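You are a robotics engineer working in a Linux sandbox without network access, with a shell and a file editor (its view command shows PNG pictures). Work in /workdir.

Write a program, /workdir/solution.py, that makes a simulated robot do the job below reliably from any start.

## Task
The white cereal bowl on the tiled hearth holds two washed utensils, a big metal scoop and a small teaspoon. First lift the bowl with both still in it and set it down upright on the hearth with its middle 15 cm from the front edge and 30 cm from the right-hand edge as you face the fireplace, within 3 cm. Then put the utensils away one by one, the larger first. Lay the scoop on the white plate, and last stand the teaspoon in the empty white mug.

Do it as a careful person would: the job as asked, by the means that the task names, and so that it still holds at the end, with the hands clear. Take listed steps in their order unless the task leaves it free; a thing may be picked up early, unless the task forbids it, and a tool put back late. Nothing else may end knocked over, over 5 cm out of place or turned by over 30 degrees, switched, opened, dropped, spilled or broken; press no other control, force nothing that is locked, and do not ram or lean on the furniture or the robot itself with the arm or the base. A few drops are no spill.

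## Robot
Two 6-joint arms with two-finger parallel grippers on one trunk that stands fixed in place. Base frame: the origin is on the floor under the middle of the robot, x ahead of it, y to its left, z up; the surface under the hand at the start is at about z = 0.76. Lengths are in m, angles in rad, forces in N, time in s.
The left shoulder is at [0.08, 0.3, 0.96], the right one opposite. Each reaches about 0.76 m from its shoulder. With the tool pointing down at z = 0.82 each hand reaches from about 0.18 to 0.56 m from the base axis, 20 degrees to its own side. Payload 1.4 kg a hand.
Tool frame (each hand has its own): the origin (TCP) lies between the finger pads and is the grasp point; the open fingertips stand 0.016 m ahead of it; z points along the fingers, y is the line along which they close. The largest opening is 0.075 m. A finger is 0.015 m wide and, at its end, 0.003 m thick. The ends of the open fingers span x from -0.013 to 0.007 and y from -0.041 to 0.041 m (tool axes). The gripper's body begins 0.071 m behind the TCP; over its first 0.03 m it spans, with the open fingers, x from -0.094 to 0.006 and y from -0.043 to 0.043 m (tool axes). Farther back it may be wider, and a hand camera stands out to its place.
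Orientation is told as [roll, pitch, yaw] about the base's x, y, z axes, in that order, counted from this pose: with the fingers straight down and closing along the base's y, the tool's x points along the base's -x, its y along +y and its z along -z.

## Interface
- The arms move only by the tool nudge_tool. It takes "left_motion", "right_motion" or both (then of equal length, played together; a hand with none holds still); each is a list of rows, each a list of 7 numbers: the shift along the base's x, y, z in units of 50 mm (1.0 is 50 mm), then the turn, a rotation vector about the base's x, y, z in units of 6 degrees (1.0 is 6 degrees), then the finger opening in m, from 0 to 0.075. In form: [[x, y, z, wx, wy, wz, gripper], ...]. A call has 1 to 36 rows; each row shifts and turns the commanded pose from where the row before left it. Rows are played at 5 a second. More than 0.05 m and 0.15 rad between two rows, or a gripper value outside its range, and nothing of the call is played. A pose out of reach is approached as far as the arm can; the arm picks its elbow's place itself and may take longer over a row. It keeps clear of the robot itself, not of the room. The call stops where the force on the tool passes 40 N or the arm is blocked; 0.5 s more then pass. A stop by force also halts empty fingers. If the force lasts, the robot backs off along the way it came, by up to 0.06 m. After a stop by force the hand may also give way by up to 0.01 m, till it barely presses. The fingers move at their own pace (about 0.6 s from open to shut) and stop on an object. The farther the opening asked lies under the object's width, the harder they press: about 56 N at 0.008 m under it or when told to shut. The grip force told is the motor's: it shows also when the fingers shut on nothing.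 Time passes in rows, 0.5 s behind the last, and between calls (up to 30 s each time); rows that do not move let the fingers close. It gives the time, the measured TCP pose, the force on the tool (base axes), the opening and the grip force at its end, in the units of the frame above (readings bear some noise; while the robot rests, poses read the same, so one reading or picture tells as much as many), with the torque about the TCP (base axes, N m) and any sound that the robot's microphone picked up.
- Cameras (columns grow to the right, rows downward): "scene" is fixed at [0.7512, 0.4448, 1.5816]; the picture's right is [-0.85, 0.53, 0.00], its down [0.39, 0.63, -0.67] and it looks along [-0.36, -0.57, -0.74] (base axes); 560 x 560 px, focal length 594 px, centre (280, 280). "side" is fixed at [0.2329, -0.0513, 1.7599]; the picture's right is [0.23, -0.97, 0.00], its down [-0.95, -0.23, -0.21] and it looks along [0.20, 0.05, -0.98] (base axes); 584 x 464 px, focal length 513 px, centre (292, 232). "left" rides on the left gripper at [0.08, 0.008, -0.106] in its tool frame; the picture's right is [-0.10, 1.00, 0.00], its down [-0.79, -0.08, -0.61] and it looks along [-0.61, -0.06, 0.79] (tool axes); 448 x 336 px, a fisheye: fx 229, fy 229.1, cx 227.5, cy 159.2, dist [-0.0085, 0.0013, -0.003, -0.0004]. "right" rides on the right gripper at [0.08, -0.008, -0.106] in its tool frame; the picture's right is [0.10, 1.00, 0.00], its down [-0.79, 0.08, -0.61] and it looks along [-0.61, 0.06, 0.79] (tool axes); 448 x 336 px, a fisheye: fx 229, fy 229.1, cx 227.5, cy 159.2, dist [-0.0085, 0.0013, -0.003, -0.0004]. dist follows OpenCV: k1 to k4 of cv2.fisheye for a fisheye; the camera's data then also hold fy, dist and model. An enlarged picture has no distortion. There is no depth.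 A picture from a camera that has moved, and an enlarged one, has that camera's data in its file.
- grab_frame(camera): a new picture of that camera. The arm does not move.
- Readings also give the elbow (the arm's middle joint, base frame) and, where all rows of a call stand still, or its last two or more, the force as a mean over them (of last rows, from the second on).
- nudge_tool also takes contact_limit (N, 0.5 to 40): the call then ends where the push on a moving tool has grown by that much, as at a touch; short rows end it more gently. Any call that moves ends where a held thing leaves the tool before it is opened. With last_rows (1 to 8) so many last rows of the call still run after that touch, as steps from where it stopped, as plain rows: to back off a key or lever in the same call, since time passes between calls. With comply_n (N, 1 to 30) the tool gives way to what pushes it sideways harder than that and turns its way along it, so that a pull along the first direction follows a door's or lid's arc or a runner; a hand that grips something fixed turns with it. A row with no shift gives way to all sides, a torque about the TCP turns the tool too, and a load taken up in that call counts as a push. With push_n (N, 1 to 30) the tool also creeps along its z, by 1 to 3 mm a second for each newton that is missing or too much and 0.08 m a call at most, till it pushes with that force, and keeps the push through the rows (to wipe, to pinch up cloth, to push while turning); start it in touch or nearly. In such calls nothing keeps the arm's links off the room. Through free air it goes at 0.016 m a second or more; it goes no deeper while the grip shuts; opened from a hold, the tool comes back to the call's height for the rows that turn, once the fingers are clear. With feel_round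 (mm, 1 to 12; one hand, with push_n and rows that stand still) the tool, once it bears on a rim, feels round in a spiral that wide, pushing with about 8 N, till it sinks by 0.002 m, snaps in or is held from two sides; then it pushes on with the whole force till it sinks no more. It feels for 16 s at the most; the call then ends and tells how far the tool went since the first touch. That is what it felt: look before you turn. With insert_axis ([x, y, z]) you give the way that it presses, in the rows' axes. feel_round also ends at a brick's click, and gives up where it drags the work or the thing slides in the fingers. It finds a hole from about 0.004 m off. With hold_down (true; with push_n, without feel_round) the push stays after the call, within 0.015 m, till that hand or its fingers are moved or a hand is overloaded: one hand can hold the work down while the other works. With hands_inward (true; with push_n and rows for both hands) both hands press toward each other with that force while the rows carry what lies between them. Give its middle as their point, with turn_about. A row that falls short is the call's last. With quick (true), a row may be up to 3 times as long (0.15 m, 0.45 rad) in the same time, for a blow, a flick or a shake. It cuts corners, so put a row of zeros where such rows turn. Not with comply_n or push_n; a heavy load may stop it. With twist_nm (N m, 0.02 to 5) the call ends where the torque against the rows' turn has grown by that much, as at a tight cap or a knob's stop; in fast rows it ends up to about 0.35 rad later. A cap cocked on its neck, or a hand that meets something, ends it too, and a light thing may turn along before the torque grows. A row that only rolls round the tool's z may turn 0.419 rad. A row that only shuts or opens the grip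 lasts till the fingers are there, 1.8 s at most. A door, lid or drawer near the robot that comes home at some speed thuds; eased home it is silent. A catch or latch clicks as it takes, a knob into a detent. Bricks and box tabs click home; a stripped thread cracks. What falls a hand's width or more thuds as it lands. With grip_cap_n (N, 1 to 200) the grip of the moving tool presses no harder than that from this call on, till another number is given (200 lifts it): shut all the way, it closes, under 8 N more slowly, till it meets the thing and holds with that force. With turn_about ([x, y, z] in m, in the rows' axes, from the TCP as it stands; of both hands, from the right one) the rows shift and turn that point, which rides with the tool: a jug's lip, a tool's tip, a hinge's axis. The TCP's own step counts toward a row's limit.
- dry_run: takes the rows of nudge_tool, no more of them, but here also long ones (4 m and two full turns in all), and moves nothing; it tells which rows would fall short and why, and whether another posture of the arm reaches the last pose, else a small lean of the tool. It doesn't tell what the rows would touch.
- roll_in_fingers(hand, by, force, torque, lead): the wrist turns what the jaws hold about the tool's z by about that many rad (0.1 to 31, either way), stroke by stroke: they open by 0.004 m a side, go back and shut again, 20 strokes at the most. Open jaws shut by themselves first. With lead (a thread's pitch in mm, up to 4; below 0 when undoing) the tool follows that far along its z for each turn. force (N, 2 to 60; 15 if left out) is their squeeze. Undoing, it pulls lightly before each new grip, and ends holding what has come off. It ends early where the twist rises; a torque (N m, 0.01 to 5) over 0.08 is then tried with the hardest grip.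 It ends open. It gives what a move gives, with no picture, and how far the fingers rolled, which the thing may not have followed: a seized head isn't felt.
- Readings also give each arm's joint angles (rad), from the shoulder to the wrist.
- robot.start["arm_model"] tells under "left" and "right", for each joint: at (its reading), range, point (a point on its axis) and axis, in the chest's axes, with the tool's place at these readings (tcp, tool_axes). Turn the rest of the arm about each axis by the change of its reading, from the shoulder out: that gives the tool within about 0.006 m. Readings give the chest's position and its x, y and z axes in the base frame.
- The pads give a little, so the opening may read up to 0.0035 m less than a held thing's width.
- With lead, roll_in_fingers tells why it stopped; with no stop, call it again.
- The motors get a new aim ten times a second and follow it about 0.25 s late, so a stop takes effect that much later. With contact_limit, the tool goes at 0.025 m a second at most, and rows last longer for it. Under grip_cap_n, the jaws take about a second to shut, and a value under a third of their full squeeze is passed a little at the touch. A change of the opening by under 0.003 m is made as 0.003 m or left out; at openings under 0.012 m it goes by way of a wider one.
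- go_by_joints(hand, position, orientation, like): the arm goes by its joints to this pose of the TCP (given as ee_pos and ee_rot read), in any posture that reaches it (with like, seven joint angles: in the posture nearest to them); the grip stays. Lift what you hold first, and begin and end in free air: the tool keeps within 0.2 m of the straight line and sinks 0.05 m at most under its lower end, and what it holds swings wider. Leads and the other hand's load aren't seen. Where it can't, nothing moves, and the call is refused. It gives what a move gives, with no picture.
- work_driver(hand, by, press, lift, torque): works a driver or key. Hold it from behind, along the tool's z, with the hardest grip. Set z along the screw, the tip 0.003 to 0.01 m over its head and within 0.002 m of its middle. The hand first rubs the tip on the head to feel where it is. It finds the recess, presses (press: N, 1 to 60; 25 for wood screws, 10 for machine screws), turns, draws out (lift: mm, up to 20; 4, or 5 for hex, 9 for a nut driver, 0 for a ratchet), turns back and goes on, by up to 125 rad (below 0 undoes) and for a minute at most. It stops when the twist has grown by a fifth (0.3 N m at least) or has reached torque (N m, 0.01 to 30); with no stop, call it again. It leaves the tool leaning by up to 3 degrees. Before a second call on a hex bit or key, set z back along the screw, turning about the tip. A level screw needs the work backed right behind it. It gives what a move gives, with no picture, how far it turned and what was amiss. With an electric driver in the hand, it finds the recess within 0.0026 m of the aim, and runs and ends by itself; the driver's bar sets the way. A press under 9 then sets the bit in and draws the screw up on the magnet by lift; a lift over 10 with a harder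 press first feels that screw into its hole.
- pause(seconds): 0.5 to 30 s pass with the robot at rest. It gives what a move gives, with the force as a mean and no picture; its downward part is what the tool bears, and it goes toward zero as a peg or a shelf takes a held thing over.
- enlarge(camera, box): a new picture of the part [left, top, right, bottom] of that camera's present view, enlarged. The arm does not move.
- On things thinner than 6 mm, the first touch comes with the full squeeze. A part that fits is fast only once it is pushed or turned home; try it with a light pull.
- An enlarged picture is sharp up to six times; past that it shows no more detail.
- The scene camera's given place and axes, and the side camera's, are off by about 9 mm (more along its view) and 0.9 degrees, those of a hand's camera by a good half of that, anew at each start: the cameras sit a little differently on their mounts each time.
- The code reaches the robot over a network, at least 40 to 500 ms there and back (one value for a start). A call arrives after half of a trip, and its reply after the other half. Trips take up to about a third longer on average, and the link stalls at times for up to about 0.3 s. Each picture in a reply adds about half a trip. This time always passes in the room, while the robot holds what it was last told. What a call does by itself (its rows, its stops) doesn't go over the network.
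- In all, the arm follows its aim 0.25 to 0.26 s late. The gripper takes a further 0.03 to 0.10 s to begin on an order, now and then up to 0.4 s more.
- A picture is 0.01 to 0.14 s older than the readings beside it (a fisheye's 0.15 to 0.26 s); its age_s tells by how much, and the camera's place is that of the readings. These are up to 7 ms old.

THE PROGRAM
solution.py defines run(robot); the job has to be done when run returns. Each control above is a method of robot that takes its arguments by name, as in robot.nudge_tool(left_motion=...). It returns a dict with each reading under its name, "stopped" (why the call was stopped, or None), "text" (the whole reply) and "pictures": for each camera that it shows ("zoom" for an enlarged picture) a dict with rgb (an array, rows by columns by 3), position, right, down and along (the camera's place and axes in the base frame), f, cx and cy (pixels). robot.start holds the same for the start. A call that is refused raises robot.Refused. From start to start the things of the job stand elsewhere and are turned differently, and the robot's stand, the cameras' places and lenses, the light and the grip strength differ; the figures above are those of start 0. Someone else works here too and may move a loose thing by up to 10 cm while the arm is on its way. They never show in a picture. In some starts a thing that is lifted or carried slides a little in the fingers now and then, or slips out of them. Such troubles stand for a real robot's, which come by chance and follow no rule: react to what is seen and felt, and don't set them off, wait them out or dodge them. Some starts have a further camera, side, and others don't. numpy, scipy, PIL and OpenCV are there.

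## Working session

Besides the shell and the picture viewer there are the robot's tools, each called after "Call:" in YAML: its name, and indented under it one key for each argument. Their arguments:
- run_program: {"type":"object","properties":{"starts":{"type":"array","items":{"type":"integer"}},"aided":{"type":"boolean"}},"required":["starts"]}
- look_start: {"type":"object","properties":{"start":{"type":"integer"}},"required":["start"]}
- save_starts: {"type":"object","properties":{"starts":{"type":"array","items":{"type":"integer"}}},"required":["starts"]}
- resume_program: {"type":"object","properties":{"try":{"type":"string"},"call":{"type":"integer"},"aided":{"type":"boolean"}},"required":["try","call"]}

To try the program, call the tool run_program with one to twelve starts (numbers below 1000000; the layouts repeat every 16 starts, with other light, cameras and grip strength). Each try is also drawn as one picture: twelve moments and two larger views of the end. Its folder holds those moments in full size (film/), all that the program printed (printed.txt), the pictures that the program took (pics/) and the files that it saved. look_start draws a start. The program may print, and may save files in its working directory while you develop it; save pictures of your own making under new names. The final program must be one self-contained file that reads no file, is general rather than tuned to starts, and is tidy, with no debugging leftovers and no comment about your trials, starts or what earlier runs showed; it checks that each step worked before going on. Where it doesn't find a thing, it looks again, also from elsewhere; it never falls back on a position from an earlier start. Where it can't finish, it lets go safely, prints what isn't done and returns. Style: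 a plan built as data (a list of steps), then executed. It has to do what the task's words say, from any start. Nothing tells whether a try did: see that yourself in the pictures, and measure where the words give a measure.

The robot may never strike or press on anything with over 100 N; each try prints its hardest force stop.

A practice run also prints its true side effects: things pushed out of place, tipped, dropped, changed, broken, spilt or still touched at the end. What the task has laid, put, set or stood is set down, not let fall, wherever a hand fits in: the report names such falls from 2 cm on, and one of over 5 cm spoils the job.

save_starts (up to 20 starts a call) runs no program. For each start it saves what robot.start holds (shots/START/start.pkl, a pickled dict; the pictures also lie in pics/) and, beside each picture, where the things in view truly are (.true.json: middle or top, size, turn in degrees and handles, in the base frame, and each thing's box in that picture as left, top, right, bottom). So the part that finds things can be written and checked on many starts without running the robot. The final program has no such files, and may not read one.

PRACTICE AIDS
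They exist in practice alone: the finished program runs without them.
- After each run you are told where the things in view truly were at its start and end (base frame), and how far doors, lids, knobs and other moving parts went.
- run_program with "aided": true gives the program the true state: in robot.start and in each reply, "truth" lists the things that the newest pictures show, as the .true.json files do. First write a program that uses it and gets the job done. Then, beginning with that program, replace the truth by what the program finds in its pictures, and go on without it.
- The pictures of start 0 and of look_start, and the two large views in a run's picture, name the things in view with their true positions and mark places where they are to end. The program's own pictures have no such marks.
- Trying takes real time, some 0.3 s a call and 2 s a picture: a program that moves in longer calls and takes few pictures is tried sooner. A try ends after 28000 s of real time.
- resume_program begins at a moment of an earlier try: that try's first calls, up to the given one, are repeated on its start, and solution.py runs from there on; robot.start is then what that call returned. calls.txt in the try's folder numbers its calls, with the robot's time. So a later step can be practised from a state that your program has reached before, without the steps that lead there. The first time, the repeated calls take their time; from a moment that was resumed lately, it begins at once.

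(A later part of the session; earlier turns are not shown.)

```bash
cd /workdir && wc -l src/*.py && cat src/m_job.py
```

```text
   221 src/a_geom.py
   120 src/b_tiles.py
   167 src/c_shapes.py
    84 src/d_kin.py
    57 src/e_body.py
   207 src/f_arm.py
   144 src/g_room.py
   235 src/h_grasps.py
    95 src/i_sight.py
   284 src/j_find.py
    61 src/k_hearth.py
   195 src/l_watch.py
   269 src/m_job.py
  2139 total

# ----------------------------------------------------------------------------- handling

class Worker(Watcher):
    """Runs errands: takes a thing, carries it and sets it down, looking before and after each move."""

    def __init__(self, robot):
        super().__init__(robot)
        self.bowl_set_down = self.bowl_carried = False

    def choose(self, errand):
        """The best way to run an errand, or None. The bowl is turned so that its utensils can be reached later."""
        arms = self.arms.values()
        if errand is not BOWL:
            return min(all_ways(arms, self.room, errand), key=lambda way: way.cost, default=None)
        best = None
        places = bowl_at_goal(self.room)[0], outlook(arms, self.room)
        for way in all_ways(arms, self.room, BOWL, places, each=True)[:10]:
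            if best and way.cost + 0.2 > best.cost:
                break
            start = self.room.things["bowl"] @ way.grasp
            ends = shifted(np.array([start, way.place @ way.grasp]), BOWL.rise * UP)
            way.cost += self.route(way.arm, *ends, self.load_of(BOWL, start))[1]
            best = min(best or way, way, key=lambda way: way.cost)
        return best

    def load_of(self, errand, tool):
        riders = [name for name in errand.riders if self.room.within(name, errand.thing)]
        return {name: inverse(tool) @ self.room.things[name] for name in [errand.thing] + riders}

    def note_load(self, arm):
        self.room = self.room.having(**{name: arm.tool @ held for name, held in arm.load.items()})

    def look_close(self, arm, middle):
        """Pictures of a place from the fixed cameras and from the hand, which is set right by them."""
        hand = self.sight.view(arm.side)
        if not hand.placed:
            camera = place_on_things(hand, self.room.having(**dict.fromkeys(arm.load)).things)
            if camera is not None:
                hand.pose = camera
                arm.correct(camera)
        return self.sight.close_ups(middle, 0.15) + [hand]

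    def take(self, errand, way):
        """Go to the thing, see that it is still there, close the fingers on it and lift it."""
        arm, name = way.arm, errand.thing
        planned = self.room.things[name] @ way.grasp
        arm.opening = errand.opening
        self.travel(arm, backed_off(planned, STANDOFF))
        views, bowl = self.look_close(arm, self.room.middle(name)), self.room.middle("bowl")
        if name == "bowl" or self.room.within(name, "bowl"):
            if self.locate_crockery("bowl", views) is False or np.linalg.norm(self.room.middle("bowl") - bowl) > 0.012:
                raise Trouble("the bowl is no longer where it was")
        if name in UTENSILS:
            sighting = self.sight_utensil(name, views, self.room.middle(name), 0.03)
            if not self.believe(name, sighting) and sighting.seen > 0.4:
                raise Trouble(f"the {LABELS[name]} is no longer where it was")
            way = next(iter(all_ways([arm], self.room, errand, near=planned)), None)
        if way is None or apart(planned, self.room.things[name] @ way.grasp) > 0.06:
            raise Trouble(f"the {LABELS[name]} lies otherwise than it seemed to")
        grasp = self.room.things[name] @ way.grasp
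        grasp = shifted(grasp, -0.002 * UP * (grasp[2, 3] < LEVEL + 0.02))  # let the tips touch the tiles
        stop = arm.reach(backed_off(grasp, STANDOFF - 0.02), within=0.004) or arm.reach(grasp, within=0.002)
        if stop or arm.miss(grasp) > 0.012:
            raise Trouble(stop or f"the fingers don't get to the {LABELS[name]}")
        arm.set_fingers(*np.arange(0.028, -0.001, -0.004).clip(0))
        if arm.width < errand.thinnest:
            raise Trouble(f"the fingers missed the {LABELS[name]}")
        start = arm.tool
        arm.hold(self.load_of(errand, start))
        stop = arm.follow(line(start, start), GENTLE) or arm.reach(shifted(start, errand.rise * UP), within=0.008)
        self.check_grip(errand, arm)
        if arm.tool[2, 3] < start[2, 3] + errand.rise / 2:
            arm.hold({})
            arm.follow(line(arm.tool, start), GENTLE)
            raise Trouble(stop or f"the {LABELS[name]} doesn't come up")
        return way

    def check_grip(self, errand, arm):
        if arm.dropped or arm.width < errand.thinnest:
            self.drop_load(arm, errand.thing)
            raise Trouble(f"the {LABELS[errand.thing]} is out of the fingers")

    def drop_load(self, arm, name):
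        """The hand is empty: reckon that the thing lies under it, till it is seen again."""
        self.note_load(arm)
        at = self.room.things[name]
        at = pose(turn(np.arctan2(at[1, 0], at[0, 0]) * UP), at[:3, 3]) if name == "bowl" else at
        errand = replace(BOWL, thing=name, riders=tuple(arm.load))
        self.room = after_errand(self.room, errand, rested(at, name, self.room.things))
        arm.hold({})

    def sight_load(self, errand, arm, views):
        """See how the thing sits in the fingers. Returns the sighting, if it can be believed."""
        name = errand.thing
        self.note_load(arm)
        sighting = find_held(name, views, self.room.things, arm.tool, arm.load[name])
        if not sighting.beats(*CONVINCING_HELD[name]):
            return None
        self.room = after_errand(self.room, replace(errand, riders=tuple(arm.load)), sighting.at)
        arm.load = {name: inverse(arm.tool) @ self.room.things[name] for name in arm.load}
        return sighting

    def look_round(self, errand, arm, arrived):
        """See how the load is held and where the crockery stands; in doubt, the other hand looks too.

        Returns what stays in doubt. Once arrived, it takes more to be sure of the load and of its place.
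        """
        name, before = errand.thing, self.room.middle(errand.thing)
        self.check_grip(errand, arm)
        self.note_load(arm)
        views, overview = self.look_close(arm, self.room.middle(name)), self.sight.overview()
        for turns in range(4):
            sighting = self.sight_load(errand, arm, views)
            unfelt = arm.width < 0.004 and name == "spoon"  # shut fingers don't tell whether they hold it
            if unfelt and not sighting and not turns:
                lying = self.sight_utensil(name, views + self.sight.close_ups(before, 0.15), before, 0.06)
                if lying.beats(0.3, 0.6):
                    arm.hold({})
                    self.believe(name, lying)
                    raise Trouble("the teaspoon is out of the fingers")
            found = {other: self.locate_crockery(other, views + overview)
                     for other in sorted(self.room.things.keys() - {name, *UTENSILS})}
            missed = [other for other in CROCKERY if found.get(other) is False] + [name] * (unfelt and not sighting)
            vague = [errand.onto] * (not found.get(errand.onto, True))
            vague += [name] * (not sighting or name == "spoon" and sighting.second < 0.07)
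            wanted = missed + vague * arrived
            if not wanted or turns == 3:
                return missed
            views += self.peer(self.room.middle(wanted[0]), turns)

    def bring(self, errand, arm, wished=None):
        """Carry what the hand holds to the errand's place, if may be with the tool as wished, and set it down."""
        name, taken = errand.thing, inverse(arm.load[errand.thing])
        for _ in range(5):
            arrived = wished is not None and arm.miss(shifted(wished, errand.descent * UP)) < 0.04
            missed = self.look_round(errand, arm, arrived)
            if missed and errand.onto:
                raise Trouble(f"the {LABELS[missed[0]]} is not to be seen")
            # A bowl that has drooped in the fingers rights itself again as it is set down.
            grasps = line(inverse(arm.load[name]), taken, 3)[:3 if name == "bowl" else 1]
            places, costs = errand.places(self.room.having(**dict.fromkeys(arm.load)))
            if wished is not None:
                costs = costs + (60 if name == "bowl" else 25) * apart(wished, places @ grasps[0])
            held = replace(errand, riders=tuple(arm.load), roomy=0.0)
            ways = best_ways(arm, self.room, held, grasps, np.arange(len(grasps)), places, costs)
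            if not ways:
                raise Trouble(f"the {LABELS[name]} can't be put down as it is held")
            wished = ways[0].place @ ways[0].grasp
            above = shifted(wished, errand.descent * UP)
            if arrived and arm.miss(above) < 0.03:
                return self.set_down(errand, arm, wished)
            self.travel(arm, above)
        raise Trouble(f"the {LABELS[name]} doesn't get to its place")

    def set_down(self, errand, arm, tool):
        """Lower the load till it rests, hand its weight over, let go and draw back."""
        stop = arm.reach(shifted(tool, 0.85 * errand.descent * UP), within=0.004)
        stop = stop or arm.reach(shifted(tool, 0.002 * UP), within=0.003)
        self.check_grip(errand, arm)
        if arm.miss(tool) > 0.018:
            raise Trouble(stop or f"the {LABELS[errand.thing]} doesn't get down")
        arm.bearing = False
        arm.follow(line(arm.tool, tool), GENTLE)
        self.let_go(errand, arm)

    def let_go(self, errand, arm):
        self.note_load(arm)
        if "bowl" in arm.load:
            self.drop_load(arm, "bowl")
        arm.hold({})
        arm.set_fingers(*np.minimum(arm.width + np.array([0.004, 0.008, 1]), errand.opening))
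        arm.follow(line(arm.tool, backed_off(arm.tool, STANDOFF)), STEADY)

    def unburden(self, errand, arm):
        """After trouble, put down whatever the hand still holds, and draw back."""
        name = errand.thing
        with contextlib.suppress(Trouble):
            if arm.load:
                if self.room.having(**dict.fromkeys(arm.load)).load_gaps(arm.tool, arm.load) < 0.015:
                    arm.reach(shifted(arm.tool, errand.descent * UP), within=0.01)
                return self.bring(errand.aside(), arm)
        if arm.load:
            arm.bearing = False
            down = rested(arm.tool @ arm.load[name], name, self.room.things) @ inverse(arm.load[name])
            arm.follow(line(arm.tool, down), GENTLE)
        self.let_go(errand, arm)

    def detours(self, errand):
        """What can be done first where no grasp suits both ends of an errand: the thing is laid down handier."""
        arms, in_bowl = self.arms.values(), self.room.within(errand.thing, "bowl")
        if errand is BOWL:
            return [BOWL.aside()]
        return ([halfway(arms, SPOON_TO_BOWL, errand)] * (errand is SPOON and in_bowl)
                + [halfway(arms, errand.aside(), errand)] + [BOWL] * in_bowl)

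    def run_errand(self, wanted):
        for errand in [wanted] + self.detours(wanted):
            way = self.choose(errand)
            if way:
                break
        else:
            raise Trouble(f"neither hand can take the {LABELS[wanted.thing]}")
        grasp = self.room.things[errand.thing] @ way.grasp
        try:
            way = self.take(errand, way)
            self.bring(errand, way.arm, way.place @ way.grasp)
            self.bowl_set_down = errand is BOWL
        except (Trouble, self.robot.Refused):
            self.room.failed_grasps.append(grasp)
            self.unburden(errand, way.arm)
            raise
        finally:
            self.park(way.arm)

    def review(self):
        """See how things stand. The bowl counts as carried once it was set down with both utensils in it."""
        if self.room.hearth is None:
            self.survey()
        self.take_stock()
        self.bowl_carried |= self.bowl_set_down and all(self.holds(name, "bowl") for name in UTENSILS)
        self.bowl_set_down = False

    def holds(self, name, support):
        return self.room.within(name, support) if name in self.room.things else support == "bowl"

    def bowl_is_placed(self):
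        off = carry(inverse(self.room.hearth), self.room.middle("bowl")[None])[0] - GOAL
        return self.bowl_carried and np.hypot(*off[:2]) < 0.02


# ----------------------------------------------------------------------------- the plan

@dataclass
class Step:
    words: str
    errand: Errand
    is_done: Callable


PLAN = [
    Step("have the teaspoon in the bowl", SPOON_TO_BOWL,
         lambda worker: worker.bowl_carried or worker.holds("spoon", "bowl")),
    Step("have the scoop in the bowl", SCOOP_TO_BOWL,
         lambda worker: worker.bowl_carried or worker.holds("scoop", "bowl")),
    Step("set the bowl down at its place", BOWL, Worker.bowl_is_placed),
    Step("lay the scoop on the plate", SCOOP, lambda worker: worker.holds("scoop", "plate")),
    Step("stand the teaspoon in the mug", SPOON, lambda worker: worker.holds("spoon", "mug")),
]
MOST_ROUNDS, MOST_TROUBLES_IN_A_ROW = 14, 5


def run(robot):
    """Look, do the first step that isn't done, and so on till all are."""
    worker, left, troubles = Worker(robot), PLAN, 0
    for rounds in range(MOST_ROUNDS + 1):
        try:
            worker.review()
            left = [step for step in PLAN if not step.is_done(worker)]
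            if not left or rounds == MOST_ROUNDS:
                break
            worker.run_errand(left[0].errand)
            troubles = 0
        except (Trouble, robot.Refused) as trouble:
            print(f"Trouble: {trouble}.")
            troubles += 1
            if troubles == MOST_TROUBLES_IN_A_ROW:
                break
    print("Not done: " + "; ".join(step.words for step in left) + "." if left else "All done.")
```

```bash
cd /workdir && cat src/f_arm.py
```

```text
# ----------------------------------------------------------------------------- one arm

WIDE = 0.075
# How far the readings may be off: joint zeros, the arm's mount, the hand's mount, sag of the joints.
FLAW_SPREAD = np.array([0.02] * 6 + [0.015] * 3 + [0.012] * 3 + [0.008] * 3 + [0.01] * 3
                       + [0.003] * 3 + [0.01] * 3)
LINK_MASSES = np.array([0, 1.4, 1.0, 0.45, 0.4, 0.6])
STIFFNESS = np.array([90, 90, 90, 10, 10, 10])  # of the joints, N m / rad
WEIGHTS = {"bowl": (4.0, (0, 0, 0.03)), "scoop": (0.9, (-0.03, 0, 0)), "spoon": (0.2, (0, 0, 0))}  # N, and where
MOST_LEAD = np.repeat([0.018, 0.07], 3)
MOST_LAG = (0.058, 0.165)  # an arm that rests much farther than this from its aim counts as blocked
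BRISK, EASY, STEADY, GENTLE = (0.04, 0.12), (0.025, 0.08), (0.014, 0.05), (0.006, 0.025)  # shift and turn per row


def line(start, end, count=12):
    """Poses from start to end, shifting and turning evenly."""
    return nudged(start, np.linspace(0, 1, count)[:, None] * step_between(start, end))


def sizes(step):
    """Length of the shift and angle of the turn."""
    return np.linalg.norm(step.reshape(step.shape[:-1] + (2, 3)), axis=-1)


def excess(lag):
    """The part of a lag that is more than the arm may rest with."""
    return lag * (1 - 1 / max(1, *sizes(lag) / MOST_LAG))


class Arm:
    """Keeps apart what an arm is told (aim), what it reads (read) and where its fingers truly are (tool)."""

    def __init__(self, robot, side):
        self.robot, self.side = robot, side
        self.link = Linkage(robot.start["arm_model"][side], np.array(robot.start["chest position"]))
        self.note(robot.start)
        self.aim, self.slack, self.opening = self.read, np.zeros(6), WIDE
        self.mount = inverse(self.read) @ View(robot.start["pictures"][side]).told
        self.fingers = np.eye(4)
        self.information, self.evidence = np.diag(FLAW_SPREAD ** -2.0), np.zeros(len(FLAW_SPREAD))
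        self.flaws, self.leftover = np.zeros(len(FLAW_SPREAD)), np.zeros(6)
        self.hold({})

    def hold(self, load):
        """Reckon with these things in the hand (name: pose in the tool frame)."""
        self.load, self.bearing, self.dropped = load, bool(load), False

    def note(self, reply):
        self.read = read_pose(reply, self.side)
        self.width = reply[self.side + "_width"]

    def _effects(self, read):
        """How each of the arm's flaws moves the hand away from a read pose."""
        points, axes = self.link.hinges(self.link.joints(read)[0])
        tcp, rotation = read[..., None, :3, 3], np.swapaxes(read[..., :3, :3], -1, -2)
        by_joint = np.concatenate([np.cross(axes, tcp - points), axes], -1)
        palm = carry(read, np.array([[-0.044, 0, -0.09]]))
        middles = np.concatenate([(points[..., :3, :] + points[..., 1:4, :]) / 2, points[..., 4:, :], palm], -2)
        levers = middles[..., None, :, :] - points[..., :, None, :]
        weights = -9.8 * np.triu(np.tile(LINK_MASSES, (6, 1)))[..., None] * UP
        torques = np.sum(np.cross(levers, weights).sum(-2) * axes, -1, keepdims=True)
        room, none = np.eye(3) + 0 * rotation, 0 * rotation
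        parts = [(room, none), (np.cross(room, tcp - self.link.base), room), (rotation, none), (none, rotation)]
        rows = [by_joint] + [np.concatenate(part, -1) for part in parts] + [by_joint * torques]
        return np.swapaxes(np.concatenate(rows, -2), -1, -2)

    def _error(self, read):
        return self._effects(read) @ self.flaws + self.leftover

    @property
    def camera(self):
        return nudged(self.read, self._error(self.read)) @ self.mount

    @property
    def tool(self):
        return self.truly(self.read)

    def truly(self, read):
        """Where the fingers are at these readings."""
        return nudged(read, self._error(read)) @ self.fingers

    def doubt(self):
        """Spread of the camera's angle, as far as the flaws are still unknown."""
        effects = self._effects(self.read)
        return np.sqrt(np.trace((effects @ np.linalg.solve(self.information, effects.T))[3:, 3:]))

    def learn(self, camera, information):
        """Take in where a picture showed the hand's camera to be."""
        seen, effects = step_between(self.read, camera @ inverse(self.mount)), self._effects(self.read)
        lever = np.eye(6)
        lever[:3, 3:] = np.cross(np.eye(3), self.read[:3, 3] - camera[:3, 3]).T
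        blur = lever @ np.linalg.inv(information) @ lever.T
        whim = np.diag([0.001] * 3 + [0.004] * 3) ** 2 * (16 if self.load else 1)
        weight = np.linalg.inv(blur + whim)
        if not self.load:
            self.information += effects.T @ weight @ effects
            self.evidence += effects.T @ weight @ seen
            self.flaws = np.linalg.solve(self.information, self.evidence)
        self.leftover = whim @ weight @ (seen - effects @ self.flaws)

    def correct(self, camera):
        """Take the hand's camera to be here for now, without learning from it."""
        self.leftover = step_between(self.read, camera @ inverse(self.mount)) - self._effects(self.read) @ self.flaws

    def reading_for(self, tool):
        """What the arm reads when its fingers are at tool."""
        nominal = tool @ inverse(self.fingers)
        return nudged(nominal, -self._error(nudged(nominal, -self._error(nominal))))

    def sag(self, read, load=None):
        """How far the weight of a load (by default the one it bears) pulls the soft arm from its aim."""
        points, axes = self.link.hinges(self.link.joints(read)[0])
        torques = np.zeros(axes.shape[:-1])
        for name, held in (load or self.load).items() if load or self.bearing else ():
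            weight, middle = WEIGHTS[name]
            torques += np.sum(np.cross(carry(read @ held, np.array([middle])) - points, -weight * UP) * axes, -1)
        by_joint = np.concatenate([np.cross(axes, read[..., None, :3, 3] - points), axes], -1)
        return np.sum(by_joint * (torques / STIFFNESS)[..., None], -2)

    def margin(self, tool):
        """How far within the joints' limits a stack of poses lies."""
        margin = self.link.joints(tool)[1]
        near = (margin > -0.8) & (margin < 0.6)
        if near.any():
            margin[near] = self.link.joints(nudged(tool[near] @ inverse(self.fingers),
                                                   -self._error(tool[near])))[1]
        return margin

    def balls(self, tool, opening):
        """Balls (x, y, z, radius) that cover the hand, the wrist and the forearm."""
        hand = hand_balls(opening)
        points, _ = self.link.hinges(self.link.joints(tool)[0])
        limbs = np.einsum("bk,...kj->...bj", LIMB_BALLS[:, :6], points)
        middles = np.concatenate([carry(tool, hand[:, :3]), limbs], -2)
        radii = np.broadcast_to(np.r_[hand[:, 3], LIMB_BALLS[:, 6]], middles.shape[:-1])
        return np.concatenate([middles, radii[..., None]], -1)

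    def play(self, aims):
        """Send the arm through these aims, one to a row. Returns why it stopped early, or None."""
        steps = step_between(np.r_[[self.aim], aims[:-1]], aims) / np.repeat([0.05, 6 * DEG], 3)
        rows = np.c_[steps, np.full(len(steps), self.opening)].tolist()
        reply = self.robot.nudge_tool(**{self.side + "_motion": rows})
        self.note(reply)
        self.aim = aims[-1]
        if reply["stopped"]:
            self.dropped |= "left the tool" in reply["stopped"]
            self.bearing &= not self.dropped
            self.aim_anew(reply[self.side + "_joint angles"])
        return reply["stopped"]

    def aim_anew(self, joints):
        """After a stop the aim is no longer known: set one that holds the arm where it is."""
        lag = -self.sag(self.read)
        self.aim, self.slack = nudged(self.read, lag - excess(lag)), np.zeros(6)
        angles = Rotation.from_matrix(self.aim[:3, :3] @ FINGERS_DOWN).as_euler("xyz")
        with contextlib.suppress(self.robot.Refused):
            self.note(self.robot.go_by_joints(hand=self.side, position=self.aim[:3, 3].tolist(),
                                              orientation=angles.tolist(), like=list(joints)))

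    def follow(self, path, pace, keep_lead=False):
        """Move the fingers along a path that begins about where they are, easing in and out.

        The aim runs ahead of the soft arm; keep_lead keeps that lead, for a move that goes on the same way.
        At the end the aim falls back as far as the arm may lag at rest; the joints' friction holds it there.
        """
        reads = self.reading_for(path)
        aims = nudged(reads, -self.sag(reads))
        lead = (step_between(self.read, self.aim) + self.slack + self.sag(self.read)) * keep_lead
        fade = np.linspace(1, 0, len(aims))[:, None]
        aims = nudged(aims, fade * step_between(aims[0], self.aim) + (1 - fade) * np.clip(lead, -MOST_LEAD, MOST_LEAD))
        steps = step_between(aims[:-1], aims[1:])
        effort = np.max(sizes(steps) / pace, -1) + 1e-9
        if effort.sum() > 28:
            half = len(path) // 2
            return self.follow(path[:half + 1], pace) or self.follow(path[half:], pace)
        rows = np.arange(1, int(effort.sum()) + 5)
        speed = np.minimum(np.minimum(rows, rows[::-1]) / 4, 1)
        stops = np.interp(np.cumsum(speed) / speed.sum() * effort.sum(), np.r_[0, np.cumsum(effort)],
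                          np.arange(len(aims)))
        whole = np.minimum(stops.astype(int), len(steps) - 1)
        aims = nudged(aims[whole], steps[whole] * (stops - whole)[:, None])
        self.slack = excess(step_between(reads[-1], aims[-1]))
        if self.slack.any():
            aims = np.r_[aims, line(aims[-1], nudged(aims[-1], -self.slack), 4)]
        return self.play(aims)

    def miss(self, tool):
        """Distance from a pose; a turn counts by what it moves 0.1 m away."""
        return np.max(sizes(step_between(self.tool, tool)) * [1, 0.1])

    def reach(self, tool, within):
        """Go straight to a pose, making up on the way for what the arm trails."""
        way = line(self.tool, tool)
        short = np.clip(1 - 0.015 / max(self.miss(tool), 1e-6), 0, 1)
        stop = self.follow(line(way[0], way[int(short * 11)]), GENTLE) if short > 0.3 else None
        for _ in range(3):
            if stop or self.miss(tool) < within:
                break
            stop = self.follow(line(self.tool, tool), GENTLE, keep_lead=True)
        return stop

    def set_fingers(self, *openings):
        """Go through these openings, one to a row, with the arm at rest."""
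        self.opening = openings[-1]
        rows = [[0.0] * 6 + [float(opening)] for opening in openings + openings[-1:] * 2]
        self.note(self.robot.nudge_tool(**{self.side + "_motion": rows}))
```

```bash
cd /workdir && cat src/l_watch.py src/g_room.py
```

```text
# ----------------------------------------------------------------------------- keeping track of things

# Poses of the left hand (place, azimuth, lean, roll); the right hand's are their mirror images.
RAISED = (0.42, 0.3, 0.98), 0, 0.12, 0
SURVEY = [((0.58, 0.28, 1.05), 0, 0.6, 1.8), ((0.56, 0.1, 1.05), -0.4, 0.65, -1.8)]
PARKED = (0.28, 0.55, 0.98), 0.9, 0.3, 0
LABELS = {"bowl": "bowl", "plate": "plate", "mug": "mug", "scoop": "scoop", "spoon": "teaspoon"}
# The least score and agreement of a sighting that can be believed.
CONVINCING = {"bowl": (0.07, 0.36), "plate": (0.1, 0.45), "mug": (0.12, 0.45), "glass": (0.08, 0.33),
              "shaker": (0.17, 0.42), "scoop": (0.17, 0.48), "spoon": (0.14, 0.55)}
CONVINCING_HELD = {"bowl": (0.04, 0.36), "scoop": (0.1, 0.45), "spoon": (0.08, 0.45)}
IN_REACH = (0.75, 0), 0.6  # middle and half the side of the square in which things are looked for


class Trouble(Exception):
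    """Something is not as a step needs it."""


def hand_pose(arm, place, azimuth, lean, roll):
    sign = 1 if arm.side == "left" else -1
    return tool_pose(np.multiply(place, [1, sign, 1]), sign * azimuth, lean, sign * roll)


class Watcher:
    """Finds the hearth and the things on it, and keeps the room up to date."""

    def __init__(self, robot):
        self.robot = robot
        self.arms = {side: Arm(robot, side) for side in ("left", "right")}
        self.sight, self.room = Sight(robot, self.arms), Room()

    def other_balls(self, arm):
        other = next(other for other in self.arms.values() if other is not arm)
        return other.balls(other.tool, WIDE)

    def route(self, arm, start, end, load):
        finder = level_route if "bowl" in load else free_route
        return finder(arm, self.room.having(**dict.fromkeys(load)), start, end, load, self.other_balls(arm))

    def travel(self, arm, tool):
        path, cost = self.route(arm, arm.tool, tool, arm.load)
        if cost >= BARRED:
            raise Trouble("there is no clear way for the arm")
        stop = arm.follow(path, STEADY if "bowl" in arm.load else EASY if arm.load else BRISK)
        if stop and not arm.load:
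            raise Trouble(stop)

    def park(self, arm):
        """Take an empty hand out of the way; if it is hemmed in, straight up first."""
        home = hand_pose(arm, *PARKED)
        for _ in range(4):
            try:
                if arm.miss(home) > 0.04:
                    self.travel(arm, home)
                return
            except Trouble:
                arm.follow(line(arm.tool, shifted(arm.tool, 0.04 * UP)), STEADY)

    def peer(self, point, turns=0):
        """A picture of a point from an empty hand's camera close by, in a list; turns picks another side."""
        azimuth, lean, roll, far = combinations(SPINS[6:19], np.arange(0, 1.1, 0.2), np.arange(-6, 7) * 0.3,
                                                [0.22, 0.3]).T
        axes = tool_pose(np.zeros(3), azimuth, lean, roll)
        options = []
        for arm in (arm for arm in self.arms.values() if not arm.load):
            cameras, spare = axes @ arm.mount, self.other_balls(arm)
            rays = cameras[:, :3, :3] @ unit([0, -0.33, 1])
            tools = shifted(axes, point - far[:, None] * rays - cameras[:, :3, 3])
            costs = 2 * rays[:, 2] + 0.1 * np.abs(roll) + far + 0.8 * bool(turns) * rays @ heading(2.1 * turns)
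            for ahead in np.linspace(0.05, 0.2, 6):
                gaps = np.linalg.norm((point - ahead * rays)[:, None] - spare[:, :3], axis=-1) - spare[:, 3]
                costs += 30 * np.maximum(0.035 - gaps.min(1), 0)
            costs += BARRED * ((arm.margin(tools) < 0.15) | (self.room.arm_gaps(arm, tools, WIDE, spare) < 0.04))
            options.append((costs.min(), tools[costs.argmin()], arm))
        cost, tool, arm = min(options, key=lambda option: option[0])
        if cost > BARRED / 2:
            return []
        arm.opening, views = WIDE, []
        with contextlib.suppress(Trouble):
            self.travel(arm, tool)
            views.append(self.sight.view(arm.side))
        self.park(arm)
        return views

    def believe(self, name, sighting):
        convincing = sighting.beats(*CONVINCING[name])
        if convincing:
            self.room = self.room.having(**{name: sighting.at})
        return convincing

    def discover(self, name, views):
        """Look for a standing thing all over the hearth."""
        sighting = find_standing(name, views, self.room.things, *IN_REACH)
        plain = sighting.score > 2 * CONVINCING[name][0]
        if plain:
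            self.room = self.room.having(**{name: sighting.at})
        return plain

    def survey(self):
        """Look over the hearth with every camera: for its corner, the crockery and whatever else is there."""
        views = []
        self.sight.anchor(self.robot.start["pictures"])
        for arm in self.arms.values():
            arm.opening = WIDE
            if arm.tool[2, 3] < RAISED[0][2] - 0.03:
                arm.follow(line(arm.tool, shifted(arm.tool, (0, 0, 0.06))), BRISK)
            self.travel(arm, hand_pose(arm, *RAISED))
            if not self.sight.fixed and not self.sight.anchor(self.sight.fresh_pictures()):
                raise Trouble("no fixed camera shows the hearth's tiles")
            own = [self.sight.view(arm.side)]
            for spot in SURVEY:
                self.travel(arm, hand_pose(arm, *spot))
                own.append(self.sight.view(arm.side))
            arm.fingers = finger_shift(own, arm.mount, arm.width)
            views += [self.sight.mask(view) for view in own if view.placed]
            self.park(arm)
        overview = self.sight.overview()
        views += overview
        for name in CROCKERY:
            if not any(self.discover(name, views + (self.peer(np.r_[spot, LEVEL + 0.1]) if spot else []))
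                       for spot in (None, (0.5, 0.3), (0.65, 0), (0.5, -0.3))):
                raise Trouble(f"the {name} is not to be seen")
        self.discover("shaker", views)
        self.discover("glass", overview)  # it shows too faintly to the hands' cameras
        bowl = self.room.middle("bowl")
        self.locate_utensil("scoop", self.sight.close_ups(bowl, 0.15), bowl, 0.06)
        for turns in range(3):
            hearth, plainness = find_hearth(views, self.sight.tiles)
            self.room.clutter = find_clutter(views, self.room.things, self.sight.tiles, hearth)
            if plainness.min() > 1.0:
                self.room.hearth = hearth
                return
            views += self.peer(carry(hearth, np.array([[0.12, 0.05 + 0.05 * turns, 0.05]]))[0], turns)
        raise Trouble("the hearth's edges are not plain to see")

    def locate_crockery(self, name, views):
        """Bring a standing thing's place up to date. True if it was found, None if its place is hidden."""
        things = self.room.things
        sighting = find_standing(name, views, things, things[name][:3, 3], 0.01)
        if sighting.agrees > 0.6 and self.believe(name, sighting):
            return True
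        farther = find_standing(name, views, things, things[name][:3, 3], 0.22)
        if farther.score > max(sighting.score + 0.05, 1.5 * CONVINCING[name][0]) and self.believe(name, farther):
            move = farther.at[:3, 3] - things[name][:3, 3]
            riders = [rider for rider in UTENSILS if name in CROCKERY
                      and self.room.having(**{name: things[name]}).within(rider, name)]
            self.room = self.room.having(**{rider: shifted(things[rider], move) for rider in riders})
            return True
        return self.believe(name, sighting) or (None if sighting.seen < 0.25 else False)

    def sight_utensil(self, name, views, middle, radius):
        things = self.room.things
        veils = ["scoop"] if name == "spoon" and self.room.within("scoop", "bowl") else []  # its gleams look alike
        sightings = [find_lying(name, views, things, middle, radius, veils)]
        if name == "spoon" and np.linalg.norm((things["mug"][:3, 3] - middle)[:2]) < radius + 0.04:
            sightings.append(find_in_mug(views, things))
        return max(sightings, key=lambda sighting: sighting.score)

    def locate_utensil(self, name, views, middle, radius):
        return bool(views) and self.believe(name, self.sight_utensil(name, views, middle, radius))

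    def search(self, name, overview):
        """Look for a utensil that isn't plain to see where it was: round about, then from a hand."""
        last = self.room.middle(name if name in self.room.things else "bowl")
        spots = [last] + [self.room.things[other][:3, 3] for other in ("bowl", "mug", "plate")]
        for turns, spot in enumerate(spots):
            views = self.peer(spot, turns)
            if self.locate_utensil(name, views + self.sight.close_ups(spot, 0.15), spot, 0.06):
                return
            if turns == 0 or np.linalg.norm(spot - last) > 0.12:
                hint = self.sight_utensil(name, views + (self.sight.close_ups(spot, 0.32) or overview), spot, 0.25)
                spot = carry(hint.at, SHAPES[name].middle[None])[0]
                if self.locate_utensil(name, self.peer(spot) + self.sight.close_ups(spot, 0.15), spot, 0.04):
                    return
        raise Trouble(f"the {LABELS[name]} is not to be seen")

    def take_stock(self):
        """With the hands parked, see where everything is now."""
        overview = self.sight.overview()
        for name in self.room.things.keys() & set(BYSTANDERS):
            self.locate_crockery(name, overview)
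        for name in CROCKERY:
            if not any(self.locate_crockery(name, overview + (self.peer(self.room.middle(name), turns) if turns >= 0 else []))
                       for turns in range(-1, 3)):
                raise Trouble(f"the {name} is not to be seen")
        seen_at, views = np.zeros(3), []
        for name in UTENSILS:
            middle = self.room.middle(name if name in self.room.things else "bowl")
            if np.linalg.norm(middle - seen_at) > 0.06:
                seen_at, views = middle, self.sight.close_ups(middle, 0.15)
            if not self.locate_utensil(name, views, middle, 0.05):
                if name == "spoon" and self.room.within("scoop", "bowl"):
                    continue  # it can hide under the scoop
                self.search(name, overview)

# ----------------------------------------------------------------------------- room to move

LEVEL = 0.76
TRUNK = np.array([(-0.15, -0.42, 0), (0.12, 0.42, 0.88)])
SAFE = 0.03  # distance to keep on the way
BARRED = 20  # the cost of what must not be done


class Room:
    """What is known to stand on the hearth: the job's things, and whatever else as a table of distances."""

    LOW, HIGH, CELL = np.array([0.0, -0.8, LEVEL]), np.array([1.15, 0.8, LEVEL + 0.4]), 0.01

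    def __init__(self):
        self.things, self.hearth, self.failed_grasps = {}, None, []
        self.clutter = np.ones((2, 2, 2), np.float32)

    def having(self, **things):
        """The same room with things elsewhere, or gone (None)."""
        other = copy.copy(self)
        other.things = {name: at for name, at in {**self.things, **things}.items() if at is not None}
        return other

    def middle(self, name):
        return carry(self.things[name], SHAPES[name].middle[None])[0]

    def within(self, name, support):
        """Whether a utensil's middle is well inside the rim of a piece of crockery."""
        if name not in self.things or support not in self.things:
            return False
        offset = self.middle(name) - self.things[support][:3, 3]
        return np.hypot(*offset[:2]) < {"bowl": 0.065, "plate": 0.055, "mug": 0.036}[support] and offset[2] > 0.012

    def gaps(self, balls, spare=None, floor=True):
        """Free distance round each ball; spare holds balls of the other arm."""
        points = balls[..., :3]
        gaps = np.linalg.norm(points - np.clip(points, *TRUNK), axis=-1)
        if floor:
            gaps = np.minimum(gaps, points[..., 2] - LEVEL)
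        gaps = np.minimum(gaps, table_values(self.clutter, (points - self.LOW) / self.CELL))
        for name, at in self.things.items():
            gaps = np.minimum(gaps, SHAPES[name].distance(at, points))
        if spare is not None:
            gaps = np.minimum(gaps, cKDTree(spare[:, :3]).query(points, distance_upper_bound=0.2)[0] - 0.07)
        return gaps - balls[..., 3]

    def arm_gaps(self, arm, tools, opening, spare=None):
        """Free distance round the arm at these poses; the fingertips may come closer than the rest."""
        balls = arm.balls(tools, opening)
        tips = np.linalg.norm(balls[..., :3] - tools[..., None, :3, 3], axis=-1) < opening / 2 + 0.015
        return (self.gaps(balls, spare) + 0.005 * tips)[..., :-len(UPPER_ARM_BALLS)].min(-1)

    def load_gaps(self, tools, load, floor=True):
        """Free distance round the things that a hand carries (name: pose in the tool frame)."""
        gaps = np.ones(tools.shape[:-2])
        for name, held in load.items():
            balls = SHAPES[name].balls
            middles = carry(tools @ held, balls[:, :3])
            cover = np.concatenate([middles, 0 * middles[..., :1] + balls[:, 3:]], -1)
            gaps = np.minimum(gaps, self.gaps(cover, floor=floor).min(-1))
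        return gaps


def ground(points, things, wider=0.0):
    """Height of what lies under these points: hearth, plate or bowl, the last two so much wider."""
    height = np.full(points.shape[:-1], LEVEL)
    for name, profile in (("plate", PLATE_PROFILE), ("bowl", BOWL_PROFILE)):
        if name in things:
            radius, top = np.array(profile).T
            local = (points - things[name][:3, 3]) @ things[name][:3, :3]
            out = np.hypot(local[..., 0], local[..., 1])
            above = np.interp(out, radius, top + 0.002) - local[..., 2]
            height = np.where(out < radius[-1] + wider, np.maximum(height, points[..., 2] + above), height)
    return height


def path_risks(paths, gaps):
    """How badly paths keep their distance, wherever their ends allow it; BARRED or more if they come too close."""
    steps = np.linalg.norm(np.diff(paths[..., :3, 3], axis=1), axis=-1)
    run = np.concatenate([0 * steps[:, :1], np.cumsum(steps, 1)], 1)
    wanted = np.minimum(gaps[:, :1] + 0.15 * run, gaps[:, -1:] + 0.15 * (run[:, -1:] - run))
    lack = np.maximum(np.minimum(wanted, SAFE) - gaps, 0).max(1)
    return 60 * lack + 3000 * lack ** 2 + BARRED * (np.minimum(wanted - 0.006, SAFE / 2) > gaps).any(1)


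def free_route(arm, room, start, end, load, spare):
    """A path on which the joints run evenly from start to end, with a detour if need be; and its cost."""
    first, last = arm.link.joints(arm.reading_for(np.array([start, end])))[0]
    low = np.minimum.reduce([arm.link.low + 0.08, first, last])
    high = np.maximum.reduce([arm.link.high - 0.08, first, last])
    share = np.linspace(0, 1, 31)[:, None]
    rng = np.random.default_rng(0)
    best = None, np.inf
    for size in (0.25, 0.5, 0.9, 0.5, 0.9):
        detours = size * rng.normal(size=(60, 2, 1, 6)) * rng.uniform(0, 1, (60, 1, 1, 1)) * [0.5, 1, 1, 1, 1, 0.7]
        detours[:12] = 0
        detours[:12, 0, 0, 1] = -size * np.linspace(0, 1.5, 12)
        joints = np.clip(first + share * (last - first) + detours[:, 0] * np.sin(np.pi * share) ** 0.8
                         + 0.4 * detours[:, 1] * np.sin(2 * np.pi * share), low, high)
        reads = arm.link.tool(joints)
        paths = arm.truly(reads)
        gaps = np.minimum(room.arm_gaps(arm, paths, arm.opening, spare), room.load_gaps(paths, load))
        astray = np.abs(arm.link.joints(reads)[0] - joints).max((1, 2)) > 0.05
        astray |= joints[..., 2].min(1) < min(LEAST_BEND, first[2], last[2]) - 0.05
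        costs = path_risks(paths, gaps) + np.linalg.norm(detours, axis=(1, 3))[:, 0] + BARRED * astray
        best = min(best, (paths[costs.argmin()], costs.min()), key=lambda pair: pair[1])
        if best[1] < 2 * size:
            break
    return best


def level_route(arm, room, start, end, load, spare):
    """A path that keeps the bowl level, as low and straight as the room allows; and its cost."""
    middle = pose(np.eye(3), load["bowl"][:3, 3])
    share = np.linspace(0, 1, 31)[:, None]
    travel = np.clip((share - 0.07) / 0.86, 0, 1)
    once, twice, axes = np.sin(np.pi * travel), np.sin(2 * np.pi * travel), np.eye(6)
    bends = np.array([np.clip(np.minimum(share, 1 - share) / 0.2, 0, 1) * axes[2], once * axes[0], once * axes[1],
                      once * axes[5], twice * axes[0], twice * axes[1]])
    whole = step_between(start @ middle, end @ middle)

    def paths_for(detours, way):
        steps = travel * way + np.tensordot(np.c_[np.abs(detours[:, 0]), detours[:, 1:]], bends, 1)
        return nudged(start @ middle, steps) @ inverse(middle)

    def costs_of(detours, way):
        paths = paths_for(detours, way)
        margins = arm.margin(paths)
        short = min(0.05, margins[0, 0] - 0.03, margins[0, -1] - 0.03) - margins.min(1)
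        short = np.maximum(short, np.abs(np.diff(arm.link.joints(paths)[0], axis=1)).max((1, 2)) - 0.5)
        costs, ok = 2 * BARRED + short, short < 0
        if ok.any():
            gaps = np.minimum(room.arm_gaps(arm, paths[ok], 0.01, spare), room.load_gaps(paths[ok], load, floor=False))
            costs[ok] = path_risks(paths[ok], gaps)
        return costs + np.abs(detours) @ [15, 1.5, 1.5, 0.3, 2, 2]

    rough = combinations([0, 0.04, 0.08], [-0.12, -0.06, 0, 0.06], [-0.1, -0.05, 0, 0.05, 0.1], [-0.6, 0, 0.6], 0, 0)
    best = None, np.inf
    for way in [whole, whole - 2 * np.pi * np.sign(whole[5]) * axes[5]][:1 + (abs(whole[5]) > 2.2)]:
        detour, top = climb(lambda detours: -costs_of(detours, way), rough[costs_of(rough, way).argmin()],
                            [0.015, 0.02, 0.02, 0.25, 0.015, 0.015], rounds=3, crowd=48)
        best = min(best, (paths_for(detour[None], way)[0], -top), key=lambda pair: pair[1])
    return best
```

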